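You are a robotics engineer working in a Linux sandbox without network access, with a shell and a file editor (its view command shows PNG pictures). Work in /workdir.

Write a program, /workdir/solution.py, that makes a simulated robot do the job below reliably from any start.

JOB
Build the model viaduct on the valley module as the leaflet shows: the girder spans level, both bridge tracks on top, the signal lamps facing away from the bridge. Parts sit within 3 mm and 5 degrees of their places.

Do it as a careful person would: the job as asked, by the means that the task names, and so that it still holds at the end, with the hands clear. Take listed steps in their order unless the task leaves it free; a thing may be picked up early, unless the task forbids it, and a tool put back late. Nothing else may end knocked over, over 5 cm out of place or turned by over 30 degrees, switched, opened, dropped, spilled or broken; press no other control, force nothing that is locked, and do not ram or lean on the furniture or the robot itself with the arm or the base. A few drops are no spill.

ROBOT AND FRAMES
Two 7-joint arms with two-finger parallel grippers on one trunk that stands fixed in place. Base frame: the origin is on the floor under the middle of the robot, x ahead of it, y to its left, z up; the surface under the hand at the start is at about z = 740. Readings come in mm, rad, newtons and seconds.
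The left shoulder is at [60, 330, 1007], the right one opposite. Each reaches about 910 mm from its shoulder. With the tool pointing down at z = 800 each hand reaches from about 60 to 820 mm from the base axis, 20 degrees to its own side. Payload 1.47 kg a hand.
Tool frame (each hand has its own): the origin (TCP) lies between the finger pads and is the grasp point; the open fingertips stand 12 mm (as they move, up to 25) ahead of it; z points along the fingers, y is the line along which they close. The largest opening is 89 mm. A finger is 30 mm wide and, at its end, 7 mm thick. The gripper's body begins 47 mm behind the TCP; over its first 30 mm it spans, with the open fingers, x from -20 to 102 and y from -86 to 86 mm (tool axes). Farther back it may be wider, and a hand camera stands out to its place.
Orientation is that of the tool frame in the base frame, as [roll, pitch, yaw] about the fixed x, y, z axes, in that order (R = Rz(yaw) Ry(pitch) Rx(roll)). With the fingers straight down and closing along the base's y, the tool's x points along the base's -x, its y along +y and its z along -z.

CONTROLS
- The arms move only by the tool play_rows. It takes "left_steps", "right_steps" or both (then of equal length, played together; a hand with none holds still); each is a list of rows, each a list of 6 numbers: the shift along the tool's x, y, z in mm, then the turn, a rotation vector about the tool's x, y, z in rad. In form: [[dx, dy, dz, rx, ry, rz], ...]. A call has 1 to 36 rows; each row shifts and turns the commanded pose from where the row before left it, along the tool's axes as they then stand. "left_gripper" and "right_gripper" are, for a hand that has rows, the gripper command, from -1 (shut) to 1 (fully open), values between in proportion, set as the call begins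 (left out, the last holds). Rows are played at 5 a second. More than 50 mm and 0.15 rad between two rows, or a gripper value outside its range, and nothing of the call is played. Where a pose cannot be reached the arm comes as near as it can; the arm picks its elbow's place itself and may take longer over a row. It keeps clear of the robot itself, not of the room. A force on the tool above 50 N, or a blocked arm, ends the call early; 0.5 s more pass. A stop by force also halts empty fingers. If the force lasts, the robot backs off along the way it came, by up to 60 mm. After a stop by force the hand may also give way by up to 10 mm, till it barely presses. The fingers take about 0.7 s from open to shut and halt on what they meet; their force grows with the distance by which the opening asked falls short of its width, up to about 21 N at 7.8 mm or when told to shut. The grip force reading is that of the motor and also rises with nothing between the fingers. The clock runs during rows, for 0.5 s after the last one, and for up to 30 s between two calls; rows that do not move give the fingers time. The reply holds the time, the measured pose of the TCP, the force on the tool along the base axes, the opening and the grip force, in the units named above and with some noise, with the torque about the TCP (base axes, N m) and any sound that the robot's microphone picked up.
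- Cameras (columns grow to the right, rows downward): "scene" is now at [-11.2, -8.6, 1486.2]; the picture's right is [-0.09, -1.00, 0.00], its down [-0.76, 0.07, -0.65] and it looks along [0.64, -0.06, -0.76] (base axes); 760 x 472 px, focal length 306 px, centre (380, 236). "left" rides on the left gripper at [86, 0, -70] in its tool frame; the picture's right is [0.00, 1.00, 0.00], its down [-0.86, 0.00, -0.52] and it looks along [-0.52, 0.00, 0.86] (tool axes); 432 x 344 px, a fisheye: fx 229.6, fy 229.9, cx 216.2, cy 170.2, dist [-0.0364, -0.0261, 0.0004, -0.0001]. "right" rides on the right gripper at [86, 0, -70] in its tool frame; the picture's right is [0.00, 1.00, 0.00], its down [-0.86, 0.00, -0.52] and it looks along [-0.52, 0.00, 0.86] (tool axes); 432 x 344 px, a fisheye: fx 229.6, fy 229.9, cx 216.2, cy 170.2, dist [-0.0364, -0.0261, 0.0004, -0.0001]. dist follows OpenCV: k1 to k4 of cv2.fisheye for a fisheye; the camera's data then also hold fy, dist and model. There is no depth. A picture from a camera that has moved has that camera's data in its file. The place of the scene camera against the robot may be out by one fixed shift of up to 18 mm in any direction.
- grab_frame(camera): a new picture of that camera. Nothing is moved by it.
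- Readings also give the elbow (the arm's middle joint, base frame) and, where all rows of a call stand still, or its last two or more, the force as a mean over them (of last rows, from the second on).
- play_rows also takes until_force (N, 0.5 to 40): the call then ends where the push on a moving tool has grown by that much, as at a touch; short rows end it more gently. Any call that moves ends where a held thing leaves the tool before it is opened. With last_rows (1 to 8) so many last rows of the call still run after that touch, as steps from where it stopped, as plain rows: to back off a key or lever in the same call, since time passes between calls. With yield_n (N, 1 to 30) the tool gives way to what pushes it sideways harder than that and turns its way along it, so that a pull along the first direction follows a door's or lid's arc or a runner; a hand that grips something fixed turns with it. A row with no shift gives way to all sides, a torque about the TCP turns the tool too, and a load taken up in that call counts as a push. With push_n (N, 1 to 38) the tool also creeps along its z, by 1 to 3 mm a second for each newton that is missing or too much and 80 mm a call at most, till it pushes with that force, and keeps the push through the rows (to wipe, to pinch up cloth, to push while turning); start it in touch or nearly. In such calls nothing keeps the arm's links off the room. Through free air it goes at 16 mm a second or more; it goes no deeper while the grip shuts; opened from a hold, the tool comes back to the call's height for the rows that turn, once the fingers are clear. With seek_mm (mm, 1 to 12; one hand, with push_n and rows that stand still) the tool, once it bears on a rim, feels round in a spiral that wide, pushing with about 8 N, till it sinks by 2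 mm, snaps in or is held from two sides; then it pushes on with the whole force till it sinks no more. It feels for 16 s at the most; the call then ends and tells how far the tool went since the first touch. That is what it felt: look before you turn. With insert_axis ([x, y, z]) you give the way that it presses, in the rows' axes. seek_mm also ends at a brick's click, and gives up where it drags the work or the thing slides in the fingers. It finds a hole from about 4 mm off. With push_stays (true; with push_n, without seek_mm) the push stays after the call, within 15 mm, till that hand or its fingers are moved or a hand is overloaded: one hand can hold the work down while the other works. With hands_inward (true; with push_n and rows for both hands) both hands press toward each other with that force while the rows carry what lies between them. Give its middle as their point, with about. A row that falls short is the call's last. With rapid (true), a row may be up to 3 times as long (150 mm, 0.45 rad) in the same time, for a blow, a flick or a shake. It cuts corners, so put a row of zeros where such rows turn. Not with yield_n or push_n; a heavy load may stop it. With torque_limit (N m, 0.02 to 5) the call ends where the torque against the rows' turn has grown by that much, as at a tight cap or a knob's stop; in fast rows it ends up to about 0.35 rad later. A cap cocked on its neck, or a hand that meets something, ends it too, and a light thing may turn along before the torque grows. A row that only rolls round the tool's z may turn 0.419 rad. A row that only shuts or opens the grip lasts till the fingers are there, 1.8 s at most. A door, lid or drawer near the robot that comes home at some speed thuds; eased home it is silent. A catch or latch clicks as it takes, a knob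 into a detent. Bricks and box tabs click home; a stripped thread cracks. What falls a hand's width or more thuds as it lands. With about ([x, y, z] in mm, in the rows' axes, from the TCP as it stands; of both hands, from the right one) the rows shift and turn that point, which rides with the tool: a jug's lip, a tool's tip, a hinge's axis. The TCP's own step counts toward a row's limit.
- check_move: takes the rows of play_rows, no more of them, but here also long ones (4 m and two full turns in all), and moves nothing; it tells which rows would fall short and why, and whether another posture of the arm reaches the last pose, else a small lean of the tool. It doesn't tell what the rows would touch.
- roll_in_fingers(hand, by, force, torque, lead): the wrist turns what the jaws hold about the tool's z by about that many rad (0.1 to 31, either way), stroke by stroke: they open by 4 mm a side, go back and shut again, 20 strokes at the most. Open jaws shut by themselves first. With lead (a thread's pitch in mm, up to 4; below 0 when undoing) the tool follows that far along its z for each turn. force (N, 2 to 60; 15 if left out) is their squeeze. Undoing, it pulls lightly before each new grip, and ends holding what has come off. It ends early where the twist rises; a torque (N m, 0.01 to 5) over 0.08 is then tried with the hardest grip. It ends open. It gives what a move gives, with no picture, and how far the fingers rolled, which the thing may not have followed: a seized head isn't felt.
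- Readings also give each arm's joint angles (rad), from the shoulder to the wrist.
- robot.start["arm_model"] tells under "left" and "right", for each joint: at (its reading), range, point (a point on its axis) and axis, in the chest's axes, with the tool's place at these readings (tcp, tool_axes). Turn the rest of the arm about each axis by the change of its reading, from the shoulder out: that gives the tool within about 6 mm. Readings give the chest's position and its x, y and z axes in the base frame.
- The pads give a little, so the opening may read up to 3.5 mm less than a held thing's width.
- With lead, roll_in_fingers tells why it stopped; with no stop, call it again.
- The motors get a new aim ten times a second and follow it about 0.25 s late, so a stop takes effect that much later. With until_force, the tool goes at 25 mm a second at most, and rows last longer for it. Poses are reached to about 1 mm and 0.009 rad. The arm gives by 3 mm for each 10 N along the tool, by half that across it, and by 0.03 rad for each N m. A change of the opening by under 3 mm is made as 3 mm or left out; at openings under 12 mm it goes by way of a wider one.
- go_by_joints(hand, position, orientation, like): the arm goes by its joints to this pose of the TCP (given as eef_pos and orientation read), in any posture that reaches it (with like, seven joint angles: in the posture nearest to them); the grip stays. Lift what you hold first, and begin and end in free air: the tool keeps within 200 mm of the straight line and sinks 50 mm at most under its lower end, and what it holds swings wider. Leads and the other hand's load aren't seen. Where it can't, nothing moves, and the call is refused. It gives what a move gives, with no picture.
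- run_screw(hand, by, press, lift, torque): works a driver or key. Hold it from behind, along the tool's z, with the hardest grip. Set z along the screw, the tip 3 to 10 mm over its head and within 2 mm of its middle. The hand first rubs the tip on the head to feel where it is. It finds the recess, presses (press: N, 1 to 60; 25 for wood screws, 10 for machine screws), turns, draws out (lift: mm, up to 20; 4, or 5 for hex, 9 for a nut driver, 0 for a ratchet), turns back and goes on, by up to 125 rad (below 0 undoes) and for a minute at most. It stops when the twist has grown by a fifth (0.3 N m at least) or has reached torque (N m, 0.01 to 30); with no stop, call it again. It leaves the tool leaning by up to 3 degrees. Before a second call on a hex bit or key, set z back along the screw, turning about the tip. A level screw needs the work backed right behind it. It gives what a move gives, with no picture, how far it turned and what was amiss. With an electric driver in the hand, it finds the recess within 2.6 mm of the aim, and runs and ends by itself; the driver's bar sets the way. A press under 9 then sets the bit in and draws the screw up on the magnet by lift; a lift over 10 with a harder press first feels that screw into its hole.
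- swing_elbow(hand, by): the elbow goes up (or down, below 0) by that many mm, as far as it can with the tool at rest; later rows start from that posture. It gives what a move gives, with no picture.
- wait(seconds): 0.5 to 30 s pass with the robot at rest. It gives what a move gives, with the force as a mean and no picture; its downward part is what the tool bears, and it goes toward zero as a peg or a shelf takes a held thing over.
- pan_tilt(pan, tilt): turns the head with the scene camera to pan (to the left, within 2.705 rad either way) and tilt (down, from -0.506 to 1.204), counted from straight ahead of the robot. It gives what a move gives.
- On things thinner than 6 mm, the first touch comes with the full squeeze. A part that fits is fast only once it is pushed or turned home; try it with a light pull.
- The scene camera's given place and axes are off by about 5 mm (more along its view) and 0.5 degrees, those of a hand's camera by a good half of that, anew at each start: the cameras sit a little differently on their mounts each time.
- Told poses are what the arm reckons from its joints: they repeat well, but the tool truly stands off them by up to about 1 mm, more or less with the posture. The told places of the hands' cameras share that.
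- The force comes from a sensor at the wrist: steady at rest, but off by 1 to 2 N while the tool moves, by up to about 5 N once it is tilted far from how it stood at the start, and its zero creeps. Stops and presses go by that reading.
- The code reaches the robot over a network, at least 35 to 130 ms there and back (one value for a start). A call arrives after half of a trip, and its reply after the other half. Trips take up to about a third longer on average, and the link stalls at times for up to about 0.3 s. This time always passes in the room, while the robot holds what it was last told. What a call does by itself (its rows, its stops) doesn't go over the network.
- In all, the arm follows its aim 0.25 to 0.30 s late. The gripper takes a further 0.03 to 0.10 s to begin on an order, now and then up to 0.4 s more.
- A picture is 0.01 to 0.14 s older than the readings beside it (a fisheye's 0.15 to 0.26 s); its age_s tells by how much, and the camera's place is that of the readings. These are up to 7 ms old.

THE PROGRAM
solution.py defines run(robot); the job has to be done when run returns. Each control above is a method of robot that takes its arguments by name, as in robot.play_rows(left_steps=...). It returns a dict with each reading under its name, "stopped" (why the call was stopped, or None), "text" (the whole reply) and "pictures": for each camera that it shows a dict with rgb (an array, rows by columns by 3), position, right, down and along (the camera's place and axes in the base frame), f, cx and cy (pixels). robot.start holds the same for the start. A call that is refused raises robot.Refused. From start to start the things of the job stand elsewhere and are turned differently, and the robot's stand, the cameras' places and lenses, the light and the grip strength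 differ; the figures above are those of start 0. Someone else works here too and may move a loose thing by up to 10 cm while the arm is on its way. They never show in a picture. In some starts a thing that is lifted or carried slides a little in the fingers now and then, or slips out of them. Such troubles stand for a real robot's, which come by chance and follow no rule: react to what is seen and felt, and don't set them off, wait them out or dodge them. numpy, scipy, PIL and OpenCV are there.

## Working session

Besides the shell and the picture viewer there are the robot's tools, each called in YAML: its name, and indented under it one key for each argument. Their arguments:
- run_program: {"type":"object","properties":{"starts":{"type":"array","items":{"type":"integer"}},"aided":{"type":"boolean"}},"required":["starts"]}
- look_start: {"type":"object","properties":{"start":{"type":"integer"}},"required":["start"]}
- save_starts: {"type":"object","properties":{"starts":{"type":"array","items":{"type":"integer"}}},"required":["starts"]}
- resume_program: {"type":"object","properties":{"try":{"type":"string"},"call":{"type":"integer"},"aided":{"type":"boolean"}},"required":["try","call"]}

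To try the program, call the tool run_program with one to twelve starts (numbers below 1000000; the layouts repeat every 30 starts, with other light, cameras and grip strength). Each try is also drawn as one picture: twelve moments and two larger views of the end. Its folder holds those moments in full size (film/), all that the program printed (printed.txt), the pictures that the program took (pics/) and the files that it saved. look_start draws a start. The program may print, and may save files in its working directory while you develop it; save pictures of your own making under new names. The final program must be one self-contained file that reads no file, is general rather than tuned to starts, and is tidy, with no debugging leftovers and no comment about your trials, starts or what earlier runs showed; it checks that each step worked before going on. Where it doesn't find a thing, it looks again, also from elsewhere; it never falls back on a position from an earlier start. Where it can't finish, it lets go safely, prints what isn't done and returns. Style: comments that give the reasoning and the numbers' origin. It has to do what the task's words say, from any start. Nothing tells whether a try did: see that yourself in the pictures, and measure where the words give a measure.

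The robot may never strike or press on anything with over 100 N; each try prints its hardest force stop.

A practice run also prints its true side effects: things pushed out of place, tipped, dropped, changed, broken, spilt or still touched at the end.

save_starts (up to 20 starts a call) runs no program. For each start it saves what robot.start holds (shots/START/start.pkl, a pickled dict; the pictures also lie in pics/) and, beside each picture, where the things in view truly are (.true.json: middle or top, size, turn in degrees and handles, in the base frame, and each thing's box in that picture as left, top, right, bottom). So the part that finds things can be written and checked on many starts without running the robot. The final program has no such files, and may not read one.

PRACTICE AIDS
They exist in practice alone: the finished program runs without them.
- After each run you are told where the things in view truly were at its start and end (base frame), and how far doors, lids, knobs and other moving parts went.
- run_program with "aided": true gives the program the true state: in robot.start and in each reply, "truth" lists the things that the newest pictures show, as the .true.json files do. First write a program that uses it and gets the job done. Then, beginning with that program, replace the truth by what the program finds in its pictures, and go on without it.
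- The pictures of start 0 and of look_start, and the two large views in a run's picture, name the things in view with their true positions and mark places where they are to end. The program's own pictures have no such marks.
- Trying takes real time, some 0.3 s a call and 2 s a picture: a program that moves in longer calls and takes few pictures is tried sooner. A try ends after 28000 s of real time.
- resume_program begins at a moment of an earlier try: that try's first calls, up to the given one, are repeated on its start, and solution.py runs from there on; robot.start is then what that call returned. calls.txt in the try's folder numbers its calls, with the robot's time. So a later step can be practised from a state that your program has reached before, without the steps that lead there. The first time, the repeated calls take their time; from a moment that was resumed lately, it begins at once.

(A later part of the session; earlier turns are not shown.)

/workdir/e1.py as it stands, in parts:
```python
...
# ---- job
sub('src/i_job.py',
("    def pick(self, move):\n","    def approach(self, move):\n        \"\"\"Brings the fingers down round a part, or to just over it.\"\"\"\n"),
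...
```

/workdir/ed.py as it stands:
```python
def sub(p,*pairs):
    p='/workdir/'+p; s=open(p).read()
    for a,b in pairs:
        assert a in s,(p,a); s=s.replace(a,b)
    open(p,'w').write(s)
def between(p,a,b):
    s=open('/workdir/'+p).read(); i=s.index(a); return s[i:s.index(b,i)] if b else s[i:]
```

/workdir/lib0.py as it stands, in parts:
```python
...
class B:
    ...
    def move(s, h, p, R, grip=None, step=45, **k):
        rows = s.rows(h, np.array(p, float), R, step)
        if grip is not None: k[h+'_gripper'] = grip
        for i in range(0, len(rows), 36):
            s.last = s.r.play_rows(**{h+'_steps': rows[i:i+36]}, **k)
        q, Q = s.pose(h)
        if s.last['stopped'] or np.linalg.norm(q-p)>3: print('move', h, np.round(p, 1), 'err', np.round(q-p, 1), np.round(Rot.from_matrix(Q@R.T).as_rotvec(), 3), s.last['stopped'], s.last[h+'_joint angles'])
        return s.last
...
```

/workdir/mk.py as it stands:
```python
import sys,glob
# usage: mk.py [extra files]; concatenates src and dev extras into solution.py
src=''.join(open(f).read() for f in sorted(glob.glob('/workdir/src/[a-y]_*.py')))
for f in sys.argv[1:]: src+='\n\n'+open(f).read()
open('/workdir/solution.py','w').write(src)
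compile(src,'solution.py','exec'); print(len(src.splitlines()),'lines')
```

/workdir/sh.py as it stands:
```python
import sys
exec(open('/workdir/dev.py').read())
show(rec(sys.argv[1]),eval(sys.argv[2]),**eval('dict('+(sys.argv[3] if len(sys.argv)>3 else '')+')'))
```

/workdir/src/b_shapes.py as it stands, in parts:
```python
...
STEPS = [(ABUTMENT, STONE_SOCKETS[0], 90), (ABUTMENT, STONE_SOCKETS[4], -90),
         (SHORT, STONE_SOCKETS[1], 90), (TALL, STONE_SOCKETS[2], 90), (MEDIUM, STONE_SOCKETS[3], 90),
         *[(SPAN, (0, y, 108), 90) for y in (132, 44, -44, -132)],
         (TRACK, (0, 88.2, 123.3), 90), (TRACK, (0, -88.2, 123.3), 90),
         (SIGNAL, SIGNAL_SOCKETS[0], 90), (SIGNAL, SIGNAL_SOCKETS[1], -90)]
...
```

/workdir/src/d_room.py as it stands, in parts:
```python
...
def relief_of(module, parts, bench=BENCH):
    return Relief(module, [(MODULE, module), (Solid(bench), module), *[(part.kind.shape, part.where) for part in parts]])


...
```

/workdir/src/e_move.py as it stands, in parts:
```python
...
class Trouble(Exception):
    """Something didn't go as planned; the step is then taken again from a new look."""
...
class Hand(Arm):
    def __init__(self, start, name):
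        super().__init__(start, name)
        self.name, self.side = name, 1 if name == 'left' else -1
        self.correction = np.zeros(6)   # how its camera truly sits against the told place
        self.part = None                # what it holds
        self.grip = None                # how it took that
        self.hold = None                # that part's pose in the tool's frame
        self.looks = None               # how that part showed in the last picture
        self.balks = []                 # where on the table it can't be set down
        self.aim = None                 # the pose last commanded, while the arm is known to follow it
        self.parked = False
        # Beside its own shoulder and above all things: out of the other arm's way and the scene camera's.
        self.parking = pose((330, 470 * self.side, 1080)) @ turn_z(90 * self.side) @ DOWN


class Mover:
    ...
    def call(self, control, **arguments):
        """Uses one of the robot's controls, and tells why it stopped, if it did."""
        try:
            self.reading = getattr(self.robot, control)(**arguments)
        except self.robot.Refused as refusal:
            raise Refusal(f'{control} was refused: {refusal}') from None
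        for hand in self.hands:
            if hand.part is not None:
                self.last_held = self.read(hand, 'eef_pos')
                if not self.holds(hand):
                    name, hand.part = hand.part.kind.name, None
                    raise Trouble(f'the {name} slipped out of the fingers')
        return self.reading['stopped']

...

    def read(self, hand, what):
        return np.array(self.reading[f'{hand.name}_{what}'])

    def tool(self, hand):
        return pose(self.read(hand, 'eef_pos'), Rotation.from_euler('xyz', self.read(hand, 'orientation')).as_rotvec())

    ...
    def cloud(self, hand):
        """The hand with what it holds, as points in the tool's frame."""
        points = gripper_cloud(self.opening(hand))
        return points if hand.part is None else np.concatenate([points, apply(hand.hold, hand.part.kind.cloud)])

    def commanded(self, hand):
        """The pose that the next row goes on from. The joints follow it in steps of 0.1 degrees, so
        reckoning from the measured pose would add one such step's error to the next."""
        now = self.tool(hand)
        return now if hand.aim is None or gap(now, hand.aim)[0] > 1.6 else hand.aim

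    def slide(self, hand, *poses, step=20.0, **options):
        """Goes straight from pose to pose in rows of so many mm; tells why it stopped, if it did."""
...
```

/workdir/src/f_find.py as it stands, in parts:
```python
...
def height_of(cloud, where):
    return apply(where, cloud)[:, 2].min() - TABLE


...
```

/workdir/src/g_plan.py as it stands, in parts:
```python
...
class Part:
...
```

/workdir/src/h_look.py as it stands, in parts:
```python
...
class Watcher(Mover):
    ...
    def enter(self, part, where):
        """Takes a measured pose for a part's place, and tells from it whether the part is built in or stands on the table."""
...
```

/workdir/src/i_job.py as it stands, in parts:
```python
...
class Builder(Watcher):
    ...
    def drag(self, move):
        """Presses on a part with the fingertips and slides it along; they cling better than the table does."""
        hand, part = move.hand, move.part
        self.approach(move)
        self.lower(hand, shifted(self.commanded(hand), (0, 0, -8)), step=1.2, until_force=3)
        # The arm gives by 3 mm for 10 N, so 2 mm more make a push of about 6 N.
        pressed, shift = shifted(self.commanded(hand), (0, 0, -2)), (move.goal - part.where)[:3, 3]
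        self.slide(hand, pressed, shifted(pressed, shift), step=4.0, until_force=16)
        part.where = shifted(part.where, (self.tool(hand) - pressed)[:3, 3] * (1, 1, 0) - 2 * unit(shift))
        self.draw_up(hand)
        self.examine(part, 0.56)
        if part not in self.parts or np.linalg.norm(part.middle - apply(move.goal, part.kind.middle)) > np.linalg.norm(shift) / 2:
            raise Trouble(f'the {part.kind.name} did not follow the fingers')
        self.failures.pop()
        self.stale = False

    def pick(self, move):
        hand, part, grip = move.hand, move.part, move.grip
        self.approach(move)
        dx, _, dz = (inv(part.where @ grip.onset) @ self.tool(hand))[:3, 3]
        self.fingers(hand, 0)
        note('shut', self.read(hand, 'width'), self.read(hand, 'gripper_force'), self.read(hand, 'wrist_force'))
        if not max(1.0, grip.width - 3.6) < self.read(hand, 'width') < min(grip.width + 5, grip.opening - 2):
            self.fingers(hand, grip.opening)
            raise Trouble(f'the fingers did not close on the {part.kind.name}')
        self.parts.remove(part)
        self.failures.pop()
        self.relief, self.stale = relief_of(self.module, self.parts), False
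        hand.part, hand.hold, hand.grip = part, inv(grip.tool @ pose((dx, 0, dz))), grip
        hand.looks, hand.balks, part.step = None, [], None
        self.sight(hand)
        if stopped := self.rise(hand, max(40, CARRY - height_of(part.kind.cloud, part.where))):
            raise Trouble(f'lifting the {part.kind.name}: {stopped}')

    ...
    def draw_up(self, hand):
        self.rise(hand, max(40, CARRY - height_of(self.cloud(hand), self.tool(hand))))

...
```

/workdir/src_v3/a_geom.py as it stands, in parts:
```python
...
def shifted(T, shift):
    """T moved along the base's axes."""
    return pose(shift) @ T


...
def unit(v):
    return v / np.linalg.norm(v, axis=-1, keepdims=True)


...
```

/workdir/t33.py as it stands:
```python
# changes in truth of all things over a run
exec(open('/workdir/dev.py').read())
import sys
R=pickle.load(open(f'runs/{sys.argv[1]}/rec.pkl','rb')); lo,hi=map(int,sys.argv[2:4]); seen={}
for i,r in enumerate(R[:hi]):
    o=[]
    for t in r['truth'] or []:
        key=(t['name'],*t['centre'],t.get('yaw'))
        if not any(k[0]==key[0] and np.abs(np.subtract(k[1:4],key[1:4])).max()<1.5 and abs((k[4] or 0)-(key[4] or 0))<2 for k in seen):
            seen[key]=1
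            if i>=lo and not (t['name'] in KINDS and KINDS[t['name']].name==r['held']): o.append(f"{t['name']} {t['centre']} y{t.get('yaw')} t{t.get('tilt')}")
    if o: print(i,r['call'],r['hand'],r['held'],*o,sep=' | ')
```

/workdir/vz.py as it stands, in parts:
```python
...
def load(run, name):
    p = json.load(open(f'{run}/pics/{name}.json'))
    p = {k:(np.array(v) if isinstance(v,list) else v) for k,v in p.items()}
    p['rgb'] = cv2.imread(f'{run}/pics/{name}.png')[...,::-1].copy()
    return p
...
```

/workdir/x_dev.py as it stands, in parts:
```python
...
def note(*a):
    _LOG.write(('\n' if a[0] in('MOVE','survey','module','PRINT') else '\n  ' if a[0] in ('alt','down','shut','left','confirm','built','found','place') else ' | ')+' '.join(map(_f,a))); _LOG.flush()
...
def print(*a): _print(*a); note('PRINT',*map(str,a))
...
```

```bash
cd /workdir && python3 - <<'E'
from ed import *
sub('src/i_job.py',("""        # The arm gives by 3 mm for 10 N, so 2 mm more make a push of about 6 N.
        pressed, shift = shifted(self.commanded(hand), (0, 0, -2)), (move.goal - part.where)[:3, 3]
        self.slide(hand, pressed, shifted(pressed, shift), step=4.0, until_force=16)
        part.where = shifted(part.where, (self.tool(hand) - pressed)[:3, 3] * (1, 1, 0) - 2 * unit(shift))
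""","""        start, shift = self.tool(hand), (move.goal - part.where)[:3, 3]
        # It goes in stretches, and ends where the part meets something or is no longer under the fingertips.
        for stretch in [0 * shift] + [shift / 5] * 5:
            stopped = self.slide(hand, shifted(self.tool(hand), stretch), step=4.0, push_n=6, insert_axis=(-start[2, :3]).tolist())
            if stopped or np.linalg.norm(self.read(hand, 'wrist_force')[:2]) > 10 or (start - self.tool(hand))[2, 3] > 12:
                break
            hand.aim = None
        note('dragged', (self.tool(hand) - start)[:3, 3], shift, self.read(hand, 'wrist_force'))
        part.where = shifted(part.where, (self.tool(hand) - start)[:3, 3] * (1, 1, 0) - 2 * unit(shift))
"""))
E
python3 mk.py x_dev.py
```

```text
1996 lines
```

resume_program:
  try: "023_start36"
  call: 658
  aided: true

```text
start 36: the program ran to its end; ended at 8101 s after 3683 calls; force stops 1, the hardest at 50 N; side effects: none; picture: runs/034_start36/film.png
truly, at the start (base frame, mm): short stone pier middle [646.0, -372.0, 774.0], turned -54.0 degrees; tall stone pier middle [517.0, 228.0, 790.0], turned 66.0 degrees; medium stone pier middle [766.0, 281.0, 782.0], turned -174.0 degrees; stone abutment middle [461.0, 196.0, 770.0], turned -174.0 degrees; bridge track middle [470.0, -1.0, 745.0], turned -85.0 degrees; track signal middle [562.0, 162.0, 781.0], turned 160.0 degrees; stone abutment middle [560.0, -337.0, 770.0], turned 140.0 degrees; bridge track middle [481.0, -197.0, 745.0], turned -99.0 degrees; track signal middle [571.0, -287.0, 781.0], turned -152.0 degrees; girder span middle [529.0, 77.0, 750.0], turned -95.0 degrees; girder span middle [545.0, -33.0, 750.0], turned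 -91.0 degrees; girder span middle [552.0, -166.0, 750.0], turned -105.0 degrees; girder span middle [526.0, -423.0, 750.0], turned -134.0 degrees; valley module middle [647.0, -90.0, 808.0], turned -90.0 degrees; green plug middle [478.0, -540.0, 746.0], turned -90.0 degrees; green lead middle [364.0, -569.0, 743.0]
truly, at the end (base frame, mm): short stone pier middle [647.0, -2.0, 820.0], turned -90.0 degrees; tall stone pier middle [647.0, -90.0, 804.0], turned 90.0 degrees; medium stone pier middle [647.0, -179.0, 812.0], turned -90.0 degrees; stone abutment middle [647.0, 86.0, 842.0], turned 89.0 degrees; bridge track middle [706.0, -6.0, 753.0], turned -90.0 degrees; track signal middle [562.0, 162.0, 781.0], turned 160.0 degrees; stone abutment middle [647.0, -266.0, 842.0], turned -90.0 degrees; bridge track middle [581.0, -156.0, 745.0], turned -90.0 degrees; track signal middle [571.0, -287.0, 781.0], turned -152.0 degrees; girder span middle [647.0, 42.0, 858.0], turned 90.0 degrees; girder span middle [647.0, -46.0, 858.0], turned -90.0 degrees; girder span middle [691.0, -137.0, 778.0], turned -100.0 degrees; girder span middle [646.0, -223.0, 858.0], turned -90.0 degrees; green lead middle [364.0, -569.0, 743.0]; green plug middle [478.0, -540.0, 746.0], turned -90.0 degrees; wheelset middle [530.0, 456.0, 754.0], turned -90.0 degrees
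the left arm stopped on its way: stopped (left hand): the force on the tool passed its limit at 50 N (the readings are from after the stop); the commanded pose is now the measured one
not found: short pier, medium pier, girder span, girder span, girder span, girder span, bridge track
not found: tall pier, medium pier, bridge track
not found: tall pier, medium pier, girder span, bridge track
not found: short pier, tall pier, medium pier, bridge track
not found: short pier, girder span, bridge track
not found: short pier, girder span, bridge track
not found: short pier, bridge track
not found: short pier, bridge track
not found: short pier, girder span, girder span, girder span
not found: short pier, bridge track
not found: short pier, bridge track
Not done: step 3 (short pier).
Not done: step 6 (girder span).
Not done: step 7 (girder span).
Not done: step 8 (girder span).
Not done: step 9 (girder span).
Not done: step 10 (bridge track).
Not done: step 11 (bridge track).
Not done: step 12 (signal).
Not done: step 13 (signal).
```

resume_program:
  try: "023_start36"
  call: 2154
  aided: true

```text
start 36: the program ran to its end; ended at 9100 s after 2654 calls; force stops 0; side effects: vd abutment0 on the floor; picture: runs/035_start36/film.png
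truly, at the start (base frame, mm): short stone pier middle [646.0, -372.0, 774.0], turned -54.0 degrees; tall stone pier middle [517.0, 228.0, 790.0], turned 66.0 degrees; medium stone pier middle [766.0, 281.0, 782.0], turned -174.0 degrees; stone abutment middle [461.0, 196.0, 770.0], turned -174.0 degrees; bridge track middle [470.0, -1.0, 745.0], turned -85.0 degrees; track signal middle [562.0, 162.0, 781.0], turned 160.0 degrees; stone abutment middle [560.0, -337.0, 770.0], turned 140.0 degrees; bridge track middle [481.0, -197.0, 745.0], turned -99.0 degrees; track signal middle [571.0, -287.0, 781.0], turned -152.0 degrees; girder span middle [529.0, 77.0, 750.0], turned -95.0 degrees; girder span middle [545.0, -33.0, 750.0], turned -91.0 degrees; girder span middle [552.0, -166.0, 750.0], turned -105.0 degrees; girder span middle [526.0, -423.0, 750.0], turned -134.0 degrees; valley module middle [647.0, -90.0, 808.0], turned -90.0 degrees; green plug middle [478.0, -540.0, 746.0], turned -90.0 degrees; green lead middle [364.0, -569.0, 743.0]
truly, at the end (base frame, mm): short stone pier middle [565.0, 24.0, 759.0], turned 153.0 degrees; tall stone pier middle [584.0, -71.0, 768.0], turned 39.0 degrees; medium stone pier middle [579.0, -151.0, 769.0], turned 150.0 degrees; stone abutment middle [525.0, 93.0, 12.0], turned 83.0 degrees; bridge track middle [496.0, -122.0, 753.0], turned -51.0 degrees; track signal middle [621.0, 146.0, 746.0], turned 0.0 degrees; stone abutment middle [503.0, -175.0, 752.0], turned 11.0 degrees; bridge track middle [708.0, -184.0, 752.0], turned -90.0 degrees; track signal middle [571.0, -287.0, 781.0], turned -152.0 degrees; girder span middle [531.0, 21.0, 750.0], turned 64.0 degrees; girder span middle [557.0, -26.0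, 776.0], turned -167.0 degrees; girder span middle [603.0, -121.0, 766.0], turned -22.0 degrees; girder span middle [653.0, -208.0, 795.0], turned -162.0 degrees; green lead middle [364.0, -569.0, 743.0]; green plug middle [478.0, -540.0, 746.0], turned -90.0 degrees; wheelset middle [530.0, 456.0, 754.0], turned -90.0 degrees
not found: short pier, tall pier, medium pier, girder span, girder span, girder span, bridge track, bridge track
not found: short pier, girder span, bridge track, bridge track
not found: short pier, bridge track, bridge track
not found: short pier, girder span, bridge track, bridge track
not found: short pier, girder span, girder span, bridge track, bridge track
not found: short pier, girder span, girder span, bridge track, bridge track
not found: short pier, girder span, girder span, bridge track, bridge track
not found: short pier, girder span, girder span, bridge track, bridge track
Not done: step 2 (abutment).
Not done: step 3 (short pier).
Not done: step 5 (medium pier).
Not done: step 6 (girder span).
Not done: step 7 (girder span).
Not done: step 8 (girder span).
Not done: step 9 (girder span).
Not done: step 10 (bridge track).
Not done: step 11 (bridge track).
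Not done: step 12 (signal).
Not done: step 13 (signal).
```

```bash
cd /workdir && head -8 runs/034_start36/notes.txt | cut -c1-200; head -5 runs/035_start36/notes.txt | cut -c1-200; cat > mkres.py <<'E'
# writes x_res.py: the builder's state at a recorded look, for resume tests; prints the call to resume at
import sys,pickle,numpy as np,re
run,i=sys.argv[1],int(sys.argv[2]); R=pickle.load(open(f'runs/{run}/rec.pkl','rb')); r=R[i]
corr={q['hand']:q['corr'].tolist() for q in R[:i+1]}
total=len(open(f'runs/{run}/calls.txt').read().strip().split('\n'))
looks=[int(l.split()[0]) for l in open(f'runs/{run}/calls.txt') if 'grab_frame' in l]
open('x_res.py','w').write(f'''
_init=Builder.__init__
def _res_init(self,robot):
    _init(self,robot); self.module=np.array({r['module'].tolist()}); K={{k.name:k for k,_,_ in STEPS}}
    for a,w in {[(a,w.tolist()) for a,w,b in r['parts'] if b]}:
        p=Part(K[a],np.array(w)); self.enter(p,p.where); self.parts.append(p)
    for h in self.hands: h.correction=np.array({corr}.get(h.name,[0]*6))
    self.relief=relief_of(self.module,self.parts)
    for h in self.hands:
        if height_of(self.cloud(h),self.tool(h))<160: self.draw_up(h)
Builder.__init__=_res_init
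''')
print('call',looks[i-len(R)])
E
python3 mkres.py 023_start36 163; python3 mk.py x_dev.py x_res.py
```

```text
 | #0
module [644.4 -90.3] -0.00 0.70 | #1 | #2 | #3 | #4 | #5 | #6 | #7 | #8 | #9 | #10 | #11 | #12 | #13 | #14 | #15 | #16 | #17 | #18 | #19 | #20
survey 20 [646.7 -89.3] -0.00 0.68
  found signal 0.78 [562.2 162.2 740.0] [-0.0 -0.0 1.0]
  found signal 0.75 [570.4 -286.2 740.3] [0.0 -0.0 1.0]
  found girder span 0.68 [846.2 438.5 780.2] [-1.0 -0.1 0.0]
  left [-0.0 0.0 -0.0] [0.0 0.0 0.0] 0.50
  left [-0.0 0.0 -0.0] [0.0 0.0 0.0] 0.50
 | #0
module [644.4 -90.5] -0.00 0.72 | #1 | #2 | #3 | #4 | #5 | #6 | #7 | #8 | #9 | #10 | #11 | #12 | #13 | #14 | #15 | #16 | #17 | #18 | #19 | #20
survey 20 [646.7 -89.4] -0.00 0.69
  found signal 0.76 [570.4 -286.4 740.2] [0.0 -0.0 1.0]
  found girder span 0.68 [844.3 436.9 785.2] [-1.0 0.1 0.0]
call 658
2009 lines
```

```bash
cd /workdir && python3 t33.py 035_start36 0 60 | cut -c1-250 | head -14; grep -n "PRINT" runs/034_start36/notes.txt | head -3 | cut -c1-250; sed -n 3,30p runs/034_start36/notes.txt | cut -c1-140
```

```text
0 | 8 | right | None | short stone pier [647.0, -2.0, 820.0] y-90.0 t0 | tall stone pier [647.0, -90.0, 804.0] y90.0 t0 | medium stone pier [647.0, -179.0, 812.0] y-90.0 t0 | stone abutment [647.0, 86.0, 842.0] y90.0 t0 | bridge track [648.0, -2.0, 8
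1 | 13 | left | None | green lead [364.0, -569.0, 743.0] yNone tNone
2 | 16 | left | None | wheelset [530.0, 324.0, 754.0] y-90.0 t3 | wheelset [530.0, 368.0, 754.0] y-90.0 t3 | wheelset holder [530.0, 390.0, 743.0] y-90.0 t0
3 | 19 | left | None | truck frame [640.0, 350.0, 748.0] y-90.0 t0
12 | 48 | right | None | green plug [478.0, -540.0, 746.0] y-90.0 t90 | green plug [478.0, -598.0, 746.0] y-90.0 t90
13 | 51 | right | None | red plug [476.0, -664.0, 746.0] y-90.0 t90
25 | 89 | left | None | truck frame [640.0, 445.0, 748.0] y-90.0 t0 | wheelset [530.0, 411.0, 754.0] y-90.0 t3
38 | 134 | right | None | tall stone pier [650.0, -90.0, 805.0] y90.0 t3 | medium stone pier [649.0, -179.0, 813.0] y-90.0 t3 | bridge track [650.0, 1.0, 869.0] y-88.0 t2 | bridge track [652.0, -175.0, 868.0] y-91.0 t3 | girder span [648.0, 43.0, 859
40 | 142 | left | None | boxcar body [640.0, 640.0, 785.0] y-90.0 t0
63:PRINT call 314 go_by_joints stopped (left hand): the force on the tool passed its limit at 50 N (the readings are from after the [646.5 -1.8 884.6] [330.1 -470.2 1079.5]
64:PRINT the left arm stopped on its way: stopped (left hand): the force on the tool passed its limit at 50 N (the readings are from after the stop); the commanded pose is now the measured one | #91 | #92 | #93 | #94 | #95 | #96 | #97 | #98 | #99 | #
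129:PRINT not found: short pier, medium pier, girder span, girder span, girder span, girder span, bridge track | #193 | #194 | #195 | #196 | #197 | #198 | #199 | #200 | #201 | #202 | #203 | #204 | #205 | #206 | #207 | #208 | #209 | #210 | #211 | #212
survey 20 [646.7 -89.3] -0.00 0.68
  found signal 0.78 [562.2 162.2 740.0] [-0.0 -0.0 1.0]
  found signal 0.75 [570.4 -286.2 740.3] [0.0 -0.0 1.0]
  found girder span 0.68 [846.2 438.5 780.2] [-1.0 -0.1 0.0]
  left [-0.0 0.0 -0.0] [0.0 0.0 0.0] 0.50
  left [-0.0 0.0 -0.0] [0.0 0.0 0.0] 0.50
  found abutment 0.61 [646.3 82.2 812.5] [0.1 0.0 1.0] | #21 | #22
  left [-2.5 0.6 0.5] [-1.8 7.0 4.9] 0.64
  found abutment 0.57 [646.9 -263.6 811.7] [-0.0 0.0 1.0] | #23 | #24
  left [0.5 -0.6 0.5] [-0.6 -2.0 -0.2] 0.56 | #25 | #26
  left [0.7 -0.6 0.3] [-0.6 -1.7 -0.2] 0.58
  found bridge track 0.50 [841.7 269.8 745.6] [-0.0 0.8 0.6] | #27
  left [3.7 2.5 -0.8] [-4.1 0.1 -0.0] 0.57 | #28
  left [3.4 1.4 -0.7] [-4.3 0.1 -0.1] 0.54
  found girder span 0.50 [617.1 -489.5 753.5] [-0.0 1.0 -0.0] | #29 | #30
  left [1.1 0.4 -1.7] [-8.0 -0.1 0.7] 0.37 | #31 | #32
  left [2.3 0.3 -5.2] [1.9 0.1 0.6] 0.44
  found medium pier 0.50 [646.6 -178.1 770.3] [-0.0 -0.0 1.0] | #33 | #34
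  left [-0.3 0.3 0.8] [0.3 0.2 -0.9] 0.53 | #35 | #36
  left [-0.2 0.0 0.6] [0.0 -0.1 -0.2] 0.47
  found tall pier 0.49 [646.6 -89.1 753.4] [-0.0 0.0 1.0] | #37 | #38
  left [-0.5 -0.0 2.0] [0.0 -1.1 -0.5] 0.54 | #39 | #40
  left [-0.3 -0.1 -0.1] [0.0 0.4 -1.2] 0.49
  found bridge track 0.49 [829.0 -401.9 750.2] [0.0 -0.6 0.8]
  left [0.0 0.0 -0.0] [0.0 0.0 0.0] 0.50
  left [0.0 0.0 -0.0] [0.0 0.0 0.0] 0.50
  found short pier 0.49 [677.0 346.2 756.9] [1.0 -0.0 -0.1] | #41 | #42
  left [-6.2 0.5 -1.3] [0.4 0.8 1.1] 0.43 | #43 | #44
```

resume_program:
  try: "023_start36"
  call: 658
  aided: true

```text
start 36: the program ran to its end; ended at 1596 s after 357 calls; force stops 0; side effects: none; picture: runs/036_start36/film.png
truly, at the start (base frame, mm): short stone pier middle [646.0, -372.0, 774.0], turned -54.0 degrees; tall stone pier middle [517.0, 228.0, 790.0], turned 66.0 degrees; medium stone pier middle [766.0, 281.0, 782.0], turned -174.0 degrees; stone abutment middle [461.0, 196.0, 770.0], turned -174.0 degrees; bridge track middle [470.0, -1.0, 745.0], turned -85.0 degrees; track signal middle [562.0, 162.0, 781.0], turned 160.0 degrees; stone abutment middle [560.0, -337.0, 770.0], turned 140.0 degrees; bridge track middle [481.0, -197.0, 745.0], turned -99.0 degrees; track signal middle [571.0, -287.0, 781.0], turned -152.0 degrees; girder span middle [529.0, 77.0, 750.0], turned -95.0 degrees; girder span middle [545.0, -33.0, 750.0], turned -91.0 degrees; girder span middle [552.0, -166.0, 750.0], turned -105.0 degrees; girder span middle [526.0, -423.0, 750.0], turned -134.0 degrees; valley module middle [647.0, -90.0, 808.0], turned -90.0 degrees; green plug middle [478.0, -540.0, 746.0], turned -90.0 degrees; green lead middle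 [364.0, -569.0, 743.0]
truly, at the end (base frame, mm): short stone pier middle [647.0, -2.0, 820.0], turned -90.0 degrees; tall stone pier middle [647.0, -90.0, 804.0], turned 90.0 degrees; medium stone pier middle [647.0, -179.0, 812.0], turned -90.0 degrees; stone abutment middle [647.0, 86.0, 842.0], turned 90.0 degrees; bridge track middle [647.0, -2.0, 868.0], turned -90.0 degrees; track signal middle [614.0, 119.0, 909.0], turned 91.0 degrees; stone abutment middle [647.0, -266.0, 842.0], turned -90.0 degrees; bridge track middle [647.0, -179.0, 868.0], turned 90.0 degrees; track signal middle [680.0, -300.0, 909.0], turned -90.0 degrees; girder span middle [647.0, 41.0, 858.0], turned 91.0 degrees; girder span middle [647.0, -46.0, 858.0], turned -90.0 degrees; girder span middle [647.0, -134.0, 858.0], turned -90.0 degrees; girder span middle [647.0, -223.0, 858.0], turned -90.0 degrees; green lead middle [364.0, -569.0, 743.0]; green plug middle [478.0, -540.0, 746.0], turned -90.0 degrees; wheelset middle [530.0, 456.0, 754.0], turned -90.0 degrees
the bridge track slipped out of the fingers
the right arm stopped on its way: stopped (right hand): the held thing left the tool; the commanded pose is now the measured one
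```

```bash
cd /workdir && python3 notes.py 036_start36; grep -n -B6 "PRINT" runs/036_start36/notes.txt | cut -c1-200 | head -40; python3 mkres.py 023_start36 594; python3 mk.py x_dev.py x_res.py
```

```text
start36: <S 0.75> brir31/15#22 stuck 4.6 SLID['0.5 -0.1 0.3'] <the bridge track slipped out of the fingers> <the right arm stopped on its way: stopped (right hand): the held thing left the tool#29> <S > . . sigr8/20T#63 . <S >
17-MOVE bridge track right 1.85 30.80 15.03 True 1163.40 | #22 | near bridge track 0.80
18-  confirm bridge track [0.4 0.1] 0.81 | #23
19-  confirm bridge track [0.2 0.1] 0.81
20-  shut 30.80 28.00 [0.3 0.6 0.6] | #24 | hold [0.1 0.5 -0.3] [1.1 -0.0 0.1] 0.81  | #25 | hold [-0.1 -0.1 -0.2] [1.0 -0.0 0.1] 0.85  | off [-0.3 -0.5 35.2] [17.2 -1.5 2.3]
21-  down 16 [0.1 -0.5 16.1] False [1.0 0.5 0.2] [-90.0 180.0 20.0] | #26 | hold [0.1 0.0 -0.3] [1.0 0.0 0.0] 0.87  | off [-0.3 0.1 16.2] [18.1 -1.1 0.8]
22-  down -1.50 [0.4 -0.7 4.6] True [0.8 0.5 0.9] [-60.0 220.0 40.0] | #27 | hold [0.5 -0.1 0.3] [0.9 -3.1 -0.0] 0.86 SLID | off [-0.4 0.4 16.2] [15.6 -53.0 1.2] | #28 | hold [0.0 0.3 -0.1] [0.3 -0.0 
23:PRINT the bridge track slipped out of the fingers
24:PRINT call 100 go_by_joints stopped (right hand): the held thing left the tool; the commanded pose is now the measured one [329.4 469.1 1079.1] [573.9 -320.4 1019.4]
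25:PRINT call 100 ['heard: thud']
26:PRINT the right arm stopped on its way: stopped (right hand): the held thing left the tool; the commanded pose is now the measured one | #29 | #30 | #31 | #32 | #33 | #34 | #35 | #36 | #37 | #38 | 
call 2154
2009 lines
```

resume_program:
  try: "023_start36"
  call: 2154
  aided: true

```text
start 36: the program ran to its end; ended at 6921 s after 1342 calls; force stops 0; side effects: none; picture: runs/037_start36/film.png
truly, at the start (base frame, mm): short stone pier middle [646.0, -372.0, 774.0], turned -54.0 degrees; tall stone pier middle [517.0, 228.0, 790.0], turned 66.0 degrees; medium stone pier middle [766.0, 281.0, 782.0], turned -174.0 degrees; stone abutment middle [461.0, 196.0, 770.0], turned -174.0 degrees; bridge track middle [470.0, -1.0, 745.0], turned -85.0 degrees; track signal middle [562.0, 162.0, 781.0], turned 160.0 degrees; stone abutment middle [560.0, -337.0, 770.0], turned 140.0 degrees; bridge track middle [481.0, -197.0, 745.0], turned -99.0 degrees; track signal middle [571.0, -287.0, 781.0], turned -152.0 degrees; girder span middle [529.0, 77.0, 750.0], turned -95.0 degrees; girder span middle [545.0, -33.0, 750.0], turned -91.0 degrees; girder span middle [552.0, -166.0, 750.0], turned -105.0 degrees; girder span middle [526.0, -423.0, 750.0], turned -134.0 degrees; valley module middle [647.0, -90.0, 808.0], turned -90.0 degrees; green plug middle [478.0, -540.0, 746.0], turned -90.0 degrees; green lead middle [364.0, -569.0, 743.0]
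truly, at the end (base frame, mm): short stone pier middle [647.0, -2.0, 820.0], turned -90.0 degrees; tall stone pier middle [647.0, -90.0, 804.0], turned 90.0 degrees; medium stone pier middle [647.0, -179.0, 812.0], turned -90.0 degrees; stone abutment middle [647.0, 86.0, 842.0], turned 90.0 degrees; bridge track middle [648.0, -2.0, 868.0], turned -90.0 degrees; track signal middle [621.0, 146.0, 746.0], turned 0.0 degrees; stone abutment middle [647.0, -266.0, 842.0], turned -90.0 degrees; bridge track middle [648.0, -179.0, 868.0], turned -90.0 degrees; track signal middle [614.0, 119.0, 909.0], turned 90.0 degrees; girder span middle [648.0, 41.0, 858.0], turned 90.0 degrees; girder span middle [647.0, -46.0, 858.0], turned -90.0 degrees; girder span middle [647.0, -134.0, 858.0], turned -90.0 degrees; girder span middle [647.0, -223.0, 858.0], turned -90.0 degrees; green lead middle [364.0, -569.0, 743.0]; green plug middle [478.0, -540.0, 746.0], turned -90.0 degrees; wheelset middle [530.0, 456.0, 754.0], turned -90.0 degrees
the signal has been moved
no signal lies within reach
no signal lies within reach
not found: signal
not found: signal
no signal lies within reach
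no signal lies within reach
Not done: step 13 (signal).
```

```bash
cd /workdir && sed -n 22p runs/036_start36/notes.txt | cut -c150-; python3 t33.py 036_start36 20 50 | cut -c1-200; python3 notes.py 037_start36; python3 sh.py 036_start36 "[24,26,27,28]" "s=1,n=4"; sed -n 750,760p runs/036_start36/calls.txt | tr '\n' ';'
```

```text
53.0 1.2] | #28 | hold [0.0 0.3 -0.1] [0.3 -0.0 -0.0] 0.87  | off [-0.5 0.7 16.2] [5.8 -1.1 -2.9]
24 | 81 | right | bridge track | medium stone pier [649.0, -179.0, 813.0] y-90.0 t2 | girder span [649.0, -134.0, 858.0] y-88.0 t2 | girder span [649.0, -223.0, 858.0] y-93.0 t1
29 | 106 | left | None | bridge track [502.0, -397.0, 745.0] y42.0 t0
start36: <S sig0.53 P P P 0.50 0.50> sigr8/20T#29 LEFT(0.5 -2.1 -0.9|-0.1 0.4 2.0|0.72) . sigr14/20#42 near 0.15 <the signal has been moved#43> <S sig0.52[0.8,-0.6,-0.2] sig0.53 sig0.49[-0.1,0.3,0.9] sig0.49[-0.8,-0.6,0.0] P P P P P P P P P 0.50 0.50 0.34 0.37 0.48 0.38 0.53 0.53> <no signal lies within reach#96> <S sig0.49 sig0.51[-0.8,0.6,-0.0] sig0.53[0.9,0.4,-0.2] sig0.51[-1.0,-0.2,0.2] P P P P P P P P P 0.40 0.45 0.63 0.56 0.56 0.53 0.57 0.54> <no signal lies within reach#149> <S sig0.50[-1.0,-0.3,-0.1] sig0.59 sig0.57 sig0.48[0.5,0.9,0.0] P P P P P P P P P P P P 0.50 0.50 0.53 0.46 0.48 0.41 0.43 0.37> <not found: signal#209> <S sig0.54[-0.2,0.3,0.9] sig0.49 sig0.49[0.3,1.0,-0.0] sig0.48[-1.0,-0.3,-0.1] P P P P P P P P P P P P 0.27 0.35 0.36 0.36 0.45 0.42 0.50 0.34> <not found: signal#279> <S sig0.56 sig0.51[-1.0,0.2,-0.1] sig0.52[-0.7,-0.7,0.0] P P P P P P 0.58 0.48 0.55 0.51 0.61 0.60> <no signal lies within reach#321> <S sig0.62[-1.0,-0.3,0.0] sig0.53[0.0,1.0,-0.1] sig0.53 sig0.51[-0.7,-0.7,0.0] P P P P P P P P P 0.48 0.47 0.54 0.48 0.53 0.45 0.56 0.58> <no signal lies within reach> <Not done: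 step 13 (signal).>
750 1194.5 s grab_frame;751 1196.1 s play_rows;752 1197.2 s wait;753 1197.3 s grab_frame;754 1202.7 s play_rows;755 1204.3 s wait;756 1205.7 s play_rows;757 1207.2 s play_rows;758 1209.8 s go_by_joints;759 1211.4 s wait;760 1212.9 s play_rows;
```

View /workdir/v/a.png

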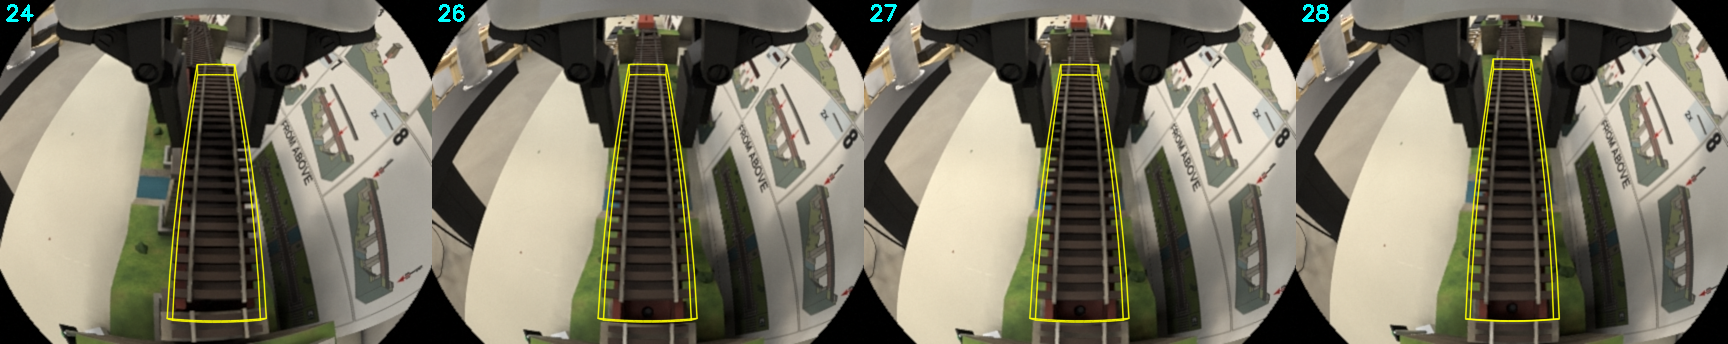

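```bash
cd /workdir && python3 - <<'E'
from ed import *
s=open('src/e_move.py').read()
a=s.index("        for hand in self.hands:\n            if hand.part is not None:\n                self.last_held"); b=s.index("    def read(self")
s=s[:a]+'''        stopped = self.reading['stopped']
        for hand in self.hands:
            if hand.part is not None:
                self.last_held = self.read(hand, 'eef_pos')
                # Fingers that close further may still hold the part by a narrower place; empty ones are shut in 0.7 s.
                if self.read(hand, 'width') < hand.width - 2:
                    self.reading = self.robot.wait(seconds=1.0)
                hand.width = self.read(hand, 'width')
                if hand.width < 1 or 'left the tool' in (stopped or ''):
                    name, hand.part = hand.part.kind.name, None
                    raise Trouble(f'the {name} slipped out of the fingers')
        return stopped

'''+s[b:]
s=s.replace("""        self.hold = None                # that part's""","""        self.width = None               # the opening last read while holding it
        self.hold = None                # that part's""")
open('src/e_move.py','w').write(s)
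sub('src/i_job.py',("hand.looks, hand.balks, part.step = None, [], None","hand.width, hand.looks, hand.balks, part.step = self.read(hand, 'width'), None, [], None"))
E
grep -n "holds" src/*.py; cat t32.py; grep -n "found signal\|^  left\|place" runs/037_start36/notes.txt | sed -n 1,40p | cut -c1-110
```

```text
src/e_move.py:18:        self.part = None                # what it holds
src/e_move.py:68:        """The hand with what it holds, as points in the tool's frame."""
src/f_find.py:102:    cancels. Each cell holds half of a symmetric matrix E: d.E.d tells how well an edge along d fits.
exec(open('/workdir/dev.py').read())
import sys
# for each run: the two views that show a true place best, late in the run
ims=[]
for run,c,upto in eval(sys.argv[1]):
    R=rec(run); c=np.array(c,float); idx=[i for i in range(len(R))[:upto][-60:]]
    def q(i):
        p=R[i]['pic']; d=c-np.array(p['position']); return np.linalg.norm(d)+(1e3 if unit(d)@p['along']<0.75 else 0)
    best=sorted(idx,key=q); pick=[best[0]]+[i for i in best if gap(R[i]['tool'],R[best[0]]['tool'])[1]>50][:1]
    for i in pick:
        v=R[i]['view']; im=canvas(v,2); p=v.project(c)*2
        im=np.ascontiguousarray(cv2.getRectSubPix(im,(380,380),tuple(map(float,p)))[::-1,::-1]); cv2.putText(im,f'{run[-2:]} #{i}',(5,20),0,.7,(0,255,255),2); ims.append(im)
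vz.save('a',vz.tile(ims,4))
3:  found signal 0.76 [570.3 -286.0 740.6] [0.0 0.0 1.0]
4:  found signal 0.53 [846.5 430.6 740.1] [0.1 -0.0 1.0]
5:  left [0.0 -0.0 0.0] [0.0 0.0 0.0] 0.50
6:  left [0.0 -0.0 0.0] [0.0 0.0 0.0] 0.50
18:  place [529.5 320.9 748.0] | #20 | #21 | #22
19:  place [527.6 364.9 748.0] | #23 | #24 | #25
20:  place [533.6 406.9 752.0] | #26 | #27 | #28
21:  found signal 0.77 [570.4 -285.7 740.3] [-0.0 0.0 1.0]
27:  left [0.5 -2.1 -0.9] [-0.1 0.4 2.0] 0.72
34:  left [0.4 -0.0 1.1] [0.0 0.1 -0.5] 0.66
38:  found signal 0.52 [828.3 -485.9 758.3] [0.8 -0.6 -0.2]
39:  left [0.0 0.0 0.0] [0.0 0.0 0.0] 0.50
40:  left [0.0 0.0 0.0] [0.0 0.0 0.0] 0.50
53:  place [645.0 162.7 748.0] | #63 | #64 | #65
54:  place [531.2 308.9 748.0] | #66 | #67 | #68
55:  place [825.0 166.5 760.0] | #69 | #70
56:  found signal 0.53 [676.1 -288.1 875.0] [0.0 0.0 1.0] | #71 | #72
57:  left [-2.7 -6.1 6.7] [2.5 -1.9 10.3] 0.34 | #73 | #74
58:  left [-3.5 0.1 0.5] [0.3 1.1 -10.5] 0.37
59:  place [653.2 348.7 748.0] | #75 | #76 | #77
60:  place [525.2 364.9 748.0] | #78 | #79 | #80
61:  place [825.1 278.5 760.0] | #81
62:  found signal 0.49 [706.1 -550.7 740.3] [-0.1 0.3 0.9] | #82 | #83
63:  left [1.8 3.0 8.1] [3.6 -0.1 3.8] 0.48 | #84 | #85
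64:  left [1.5 9.1 6.4] [-0.5 0.2 -1.8] 0.38
65:  place [645.3 420.7 748.0] | #86 | #87 | #88
66:  place [729.3 420.6 748.0] | #89 | #90 | #91
67:  place [773.3 412.6 748.0] | #92 | #93
68:  found signal 0.49 [846.8 213.1 749.7] [-0.8 -0.6 0.0] | #94
69:  left [-2.6 1.4 3.3] [0.6 0.6 -6.4] 0.53 | #95
70:  left [-3.4 1.6 3.5] [0.5 -0.2 -6.0] 0.53
73:  found signal 0.49 [728.3 439.7 738.0] [-0.1 0.1 1.0] | #116 | #117
74:  left [-0.8 -0.0 -4.3] [-6.1 -3.0 8.1] 0.40 | #118 | #119
75:  left [-4.2 3.2 1.4] [-10.7 1.6 -25.4] 0.45
88:  place [645.0 162.6 748.0] | #120 | #121 | #122
89:  place [527.3 320.8 748.0] | #123 | #124 | #125
90:  place [627.4 346.7 748.0] | #126 | #127 | #128
91:  found signal 0.51 [849.0 276.1 747.0] [-0.8 0.6 -0.0] | #129
92:  left [-8.6 -1.5 1.6] [-0.0 -6.7 7.7] 0.63 | #130
93:  left [-0.8 -0.4 -1.6] [-0.4 -1.0 7.3] 0.56
```

```bash
cd /workdir && python3 sh.py 037_start36 "[63,64,65,49,50,59]" "s=1.3,n=3"
```

```text
(no output)
```

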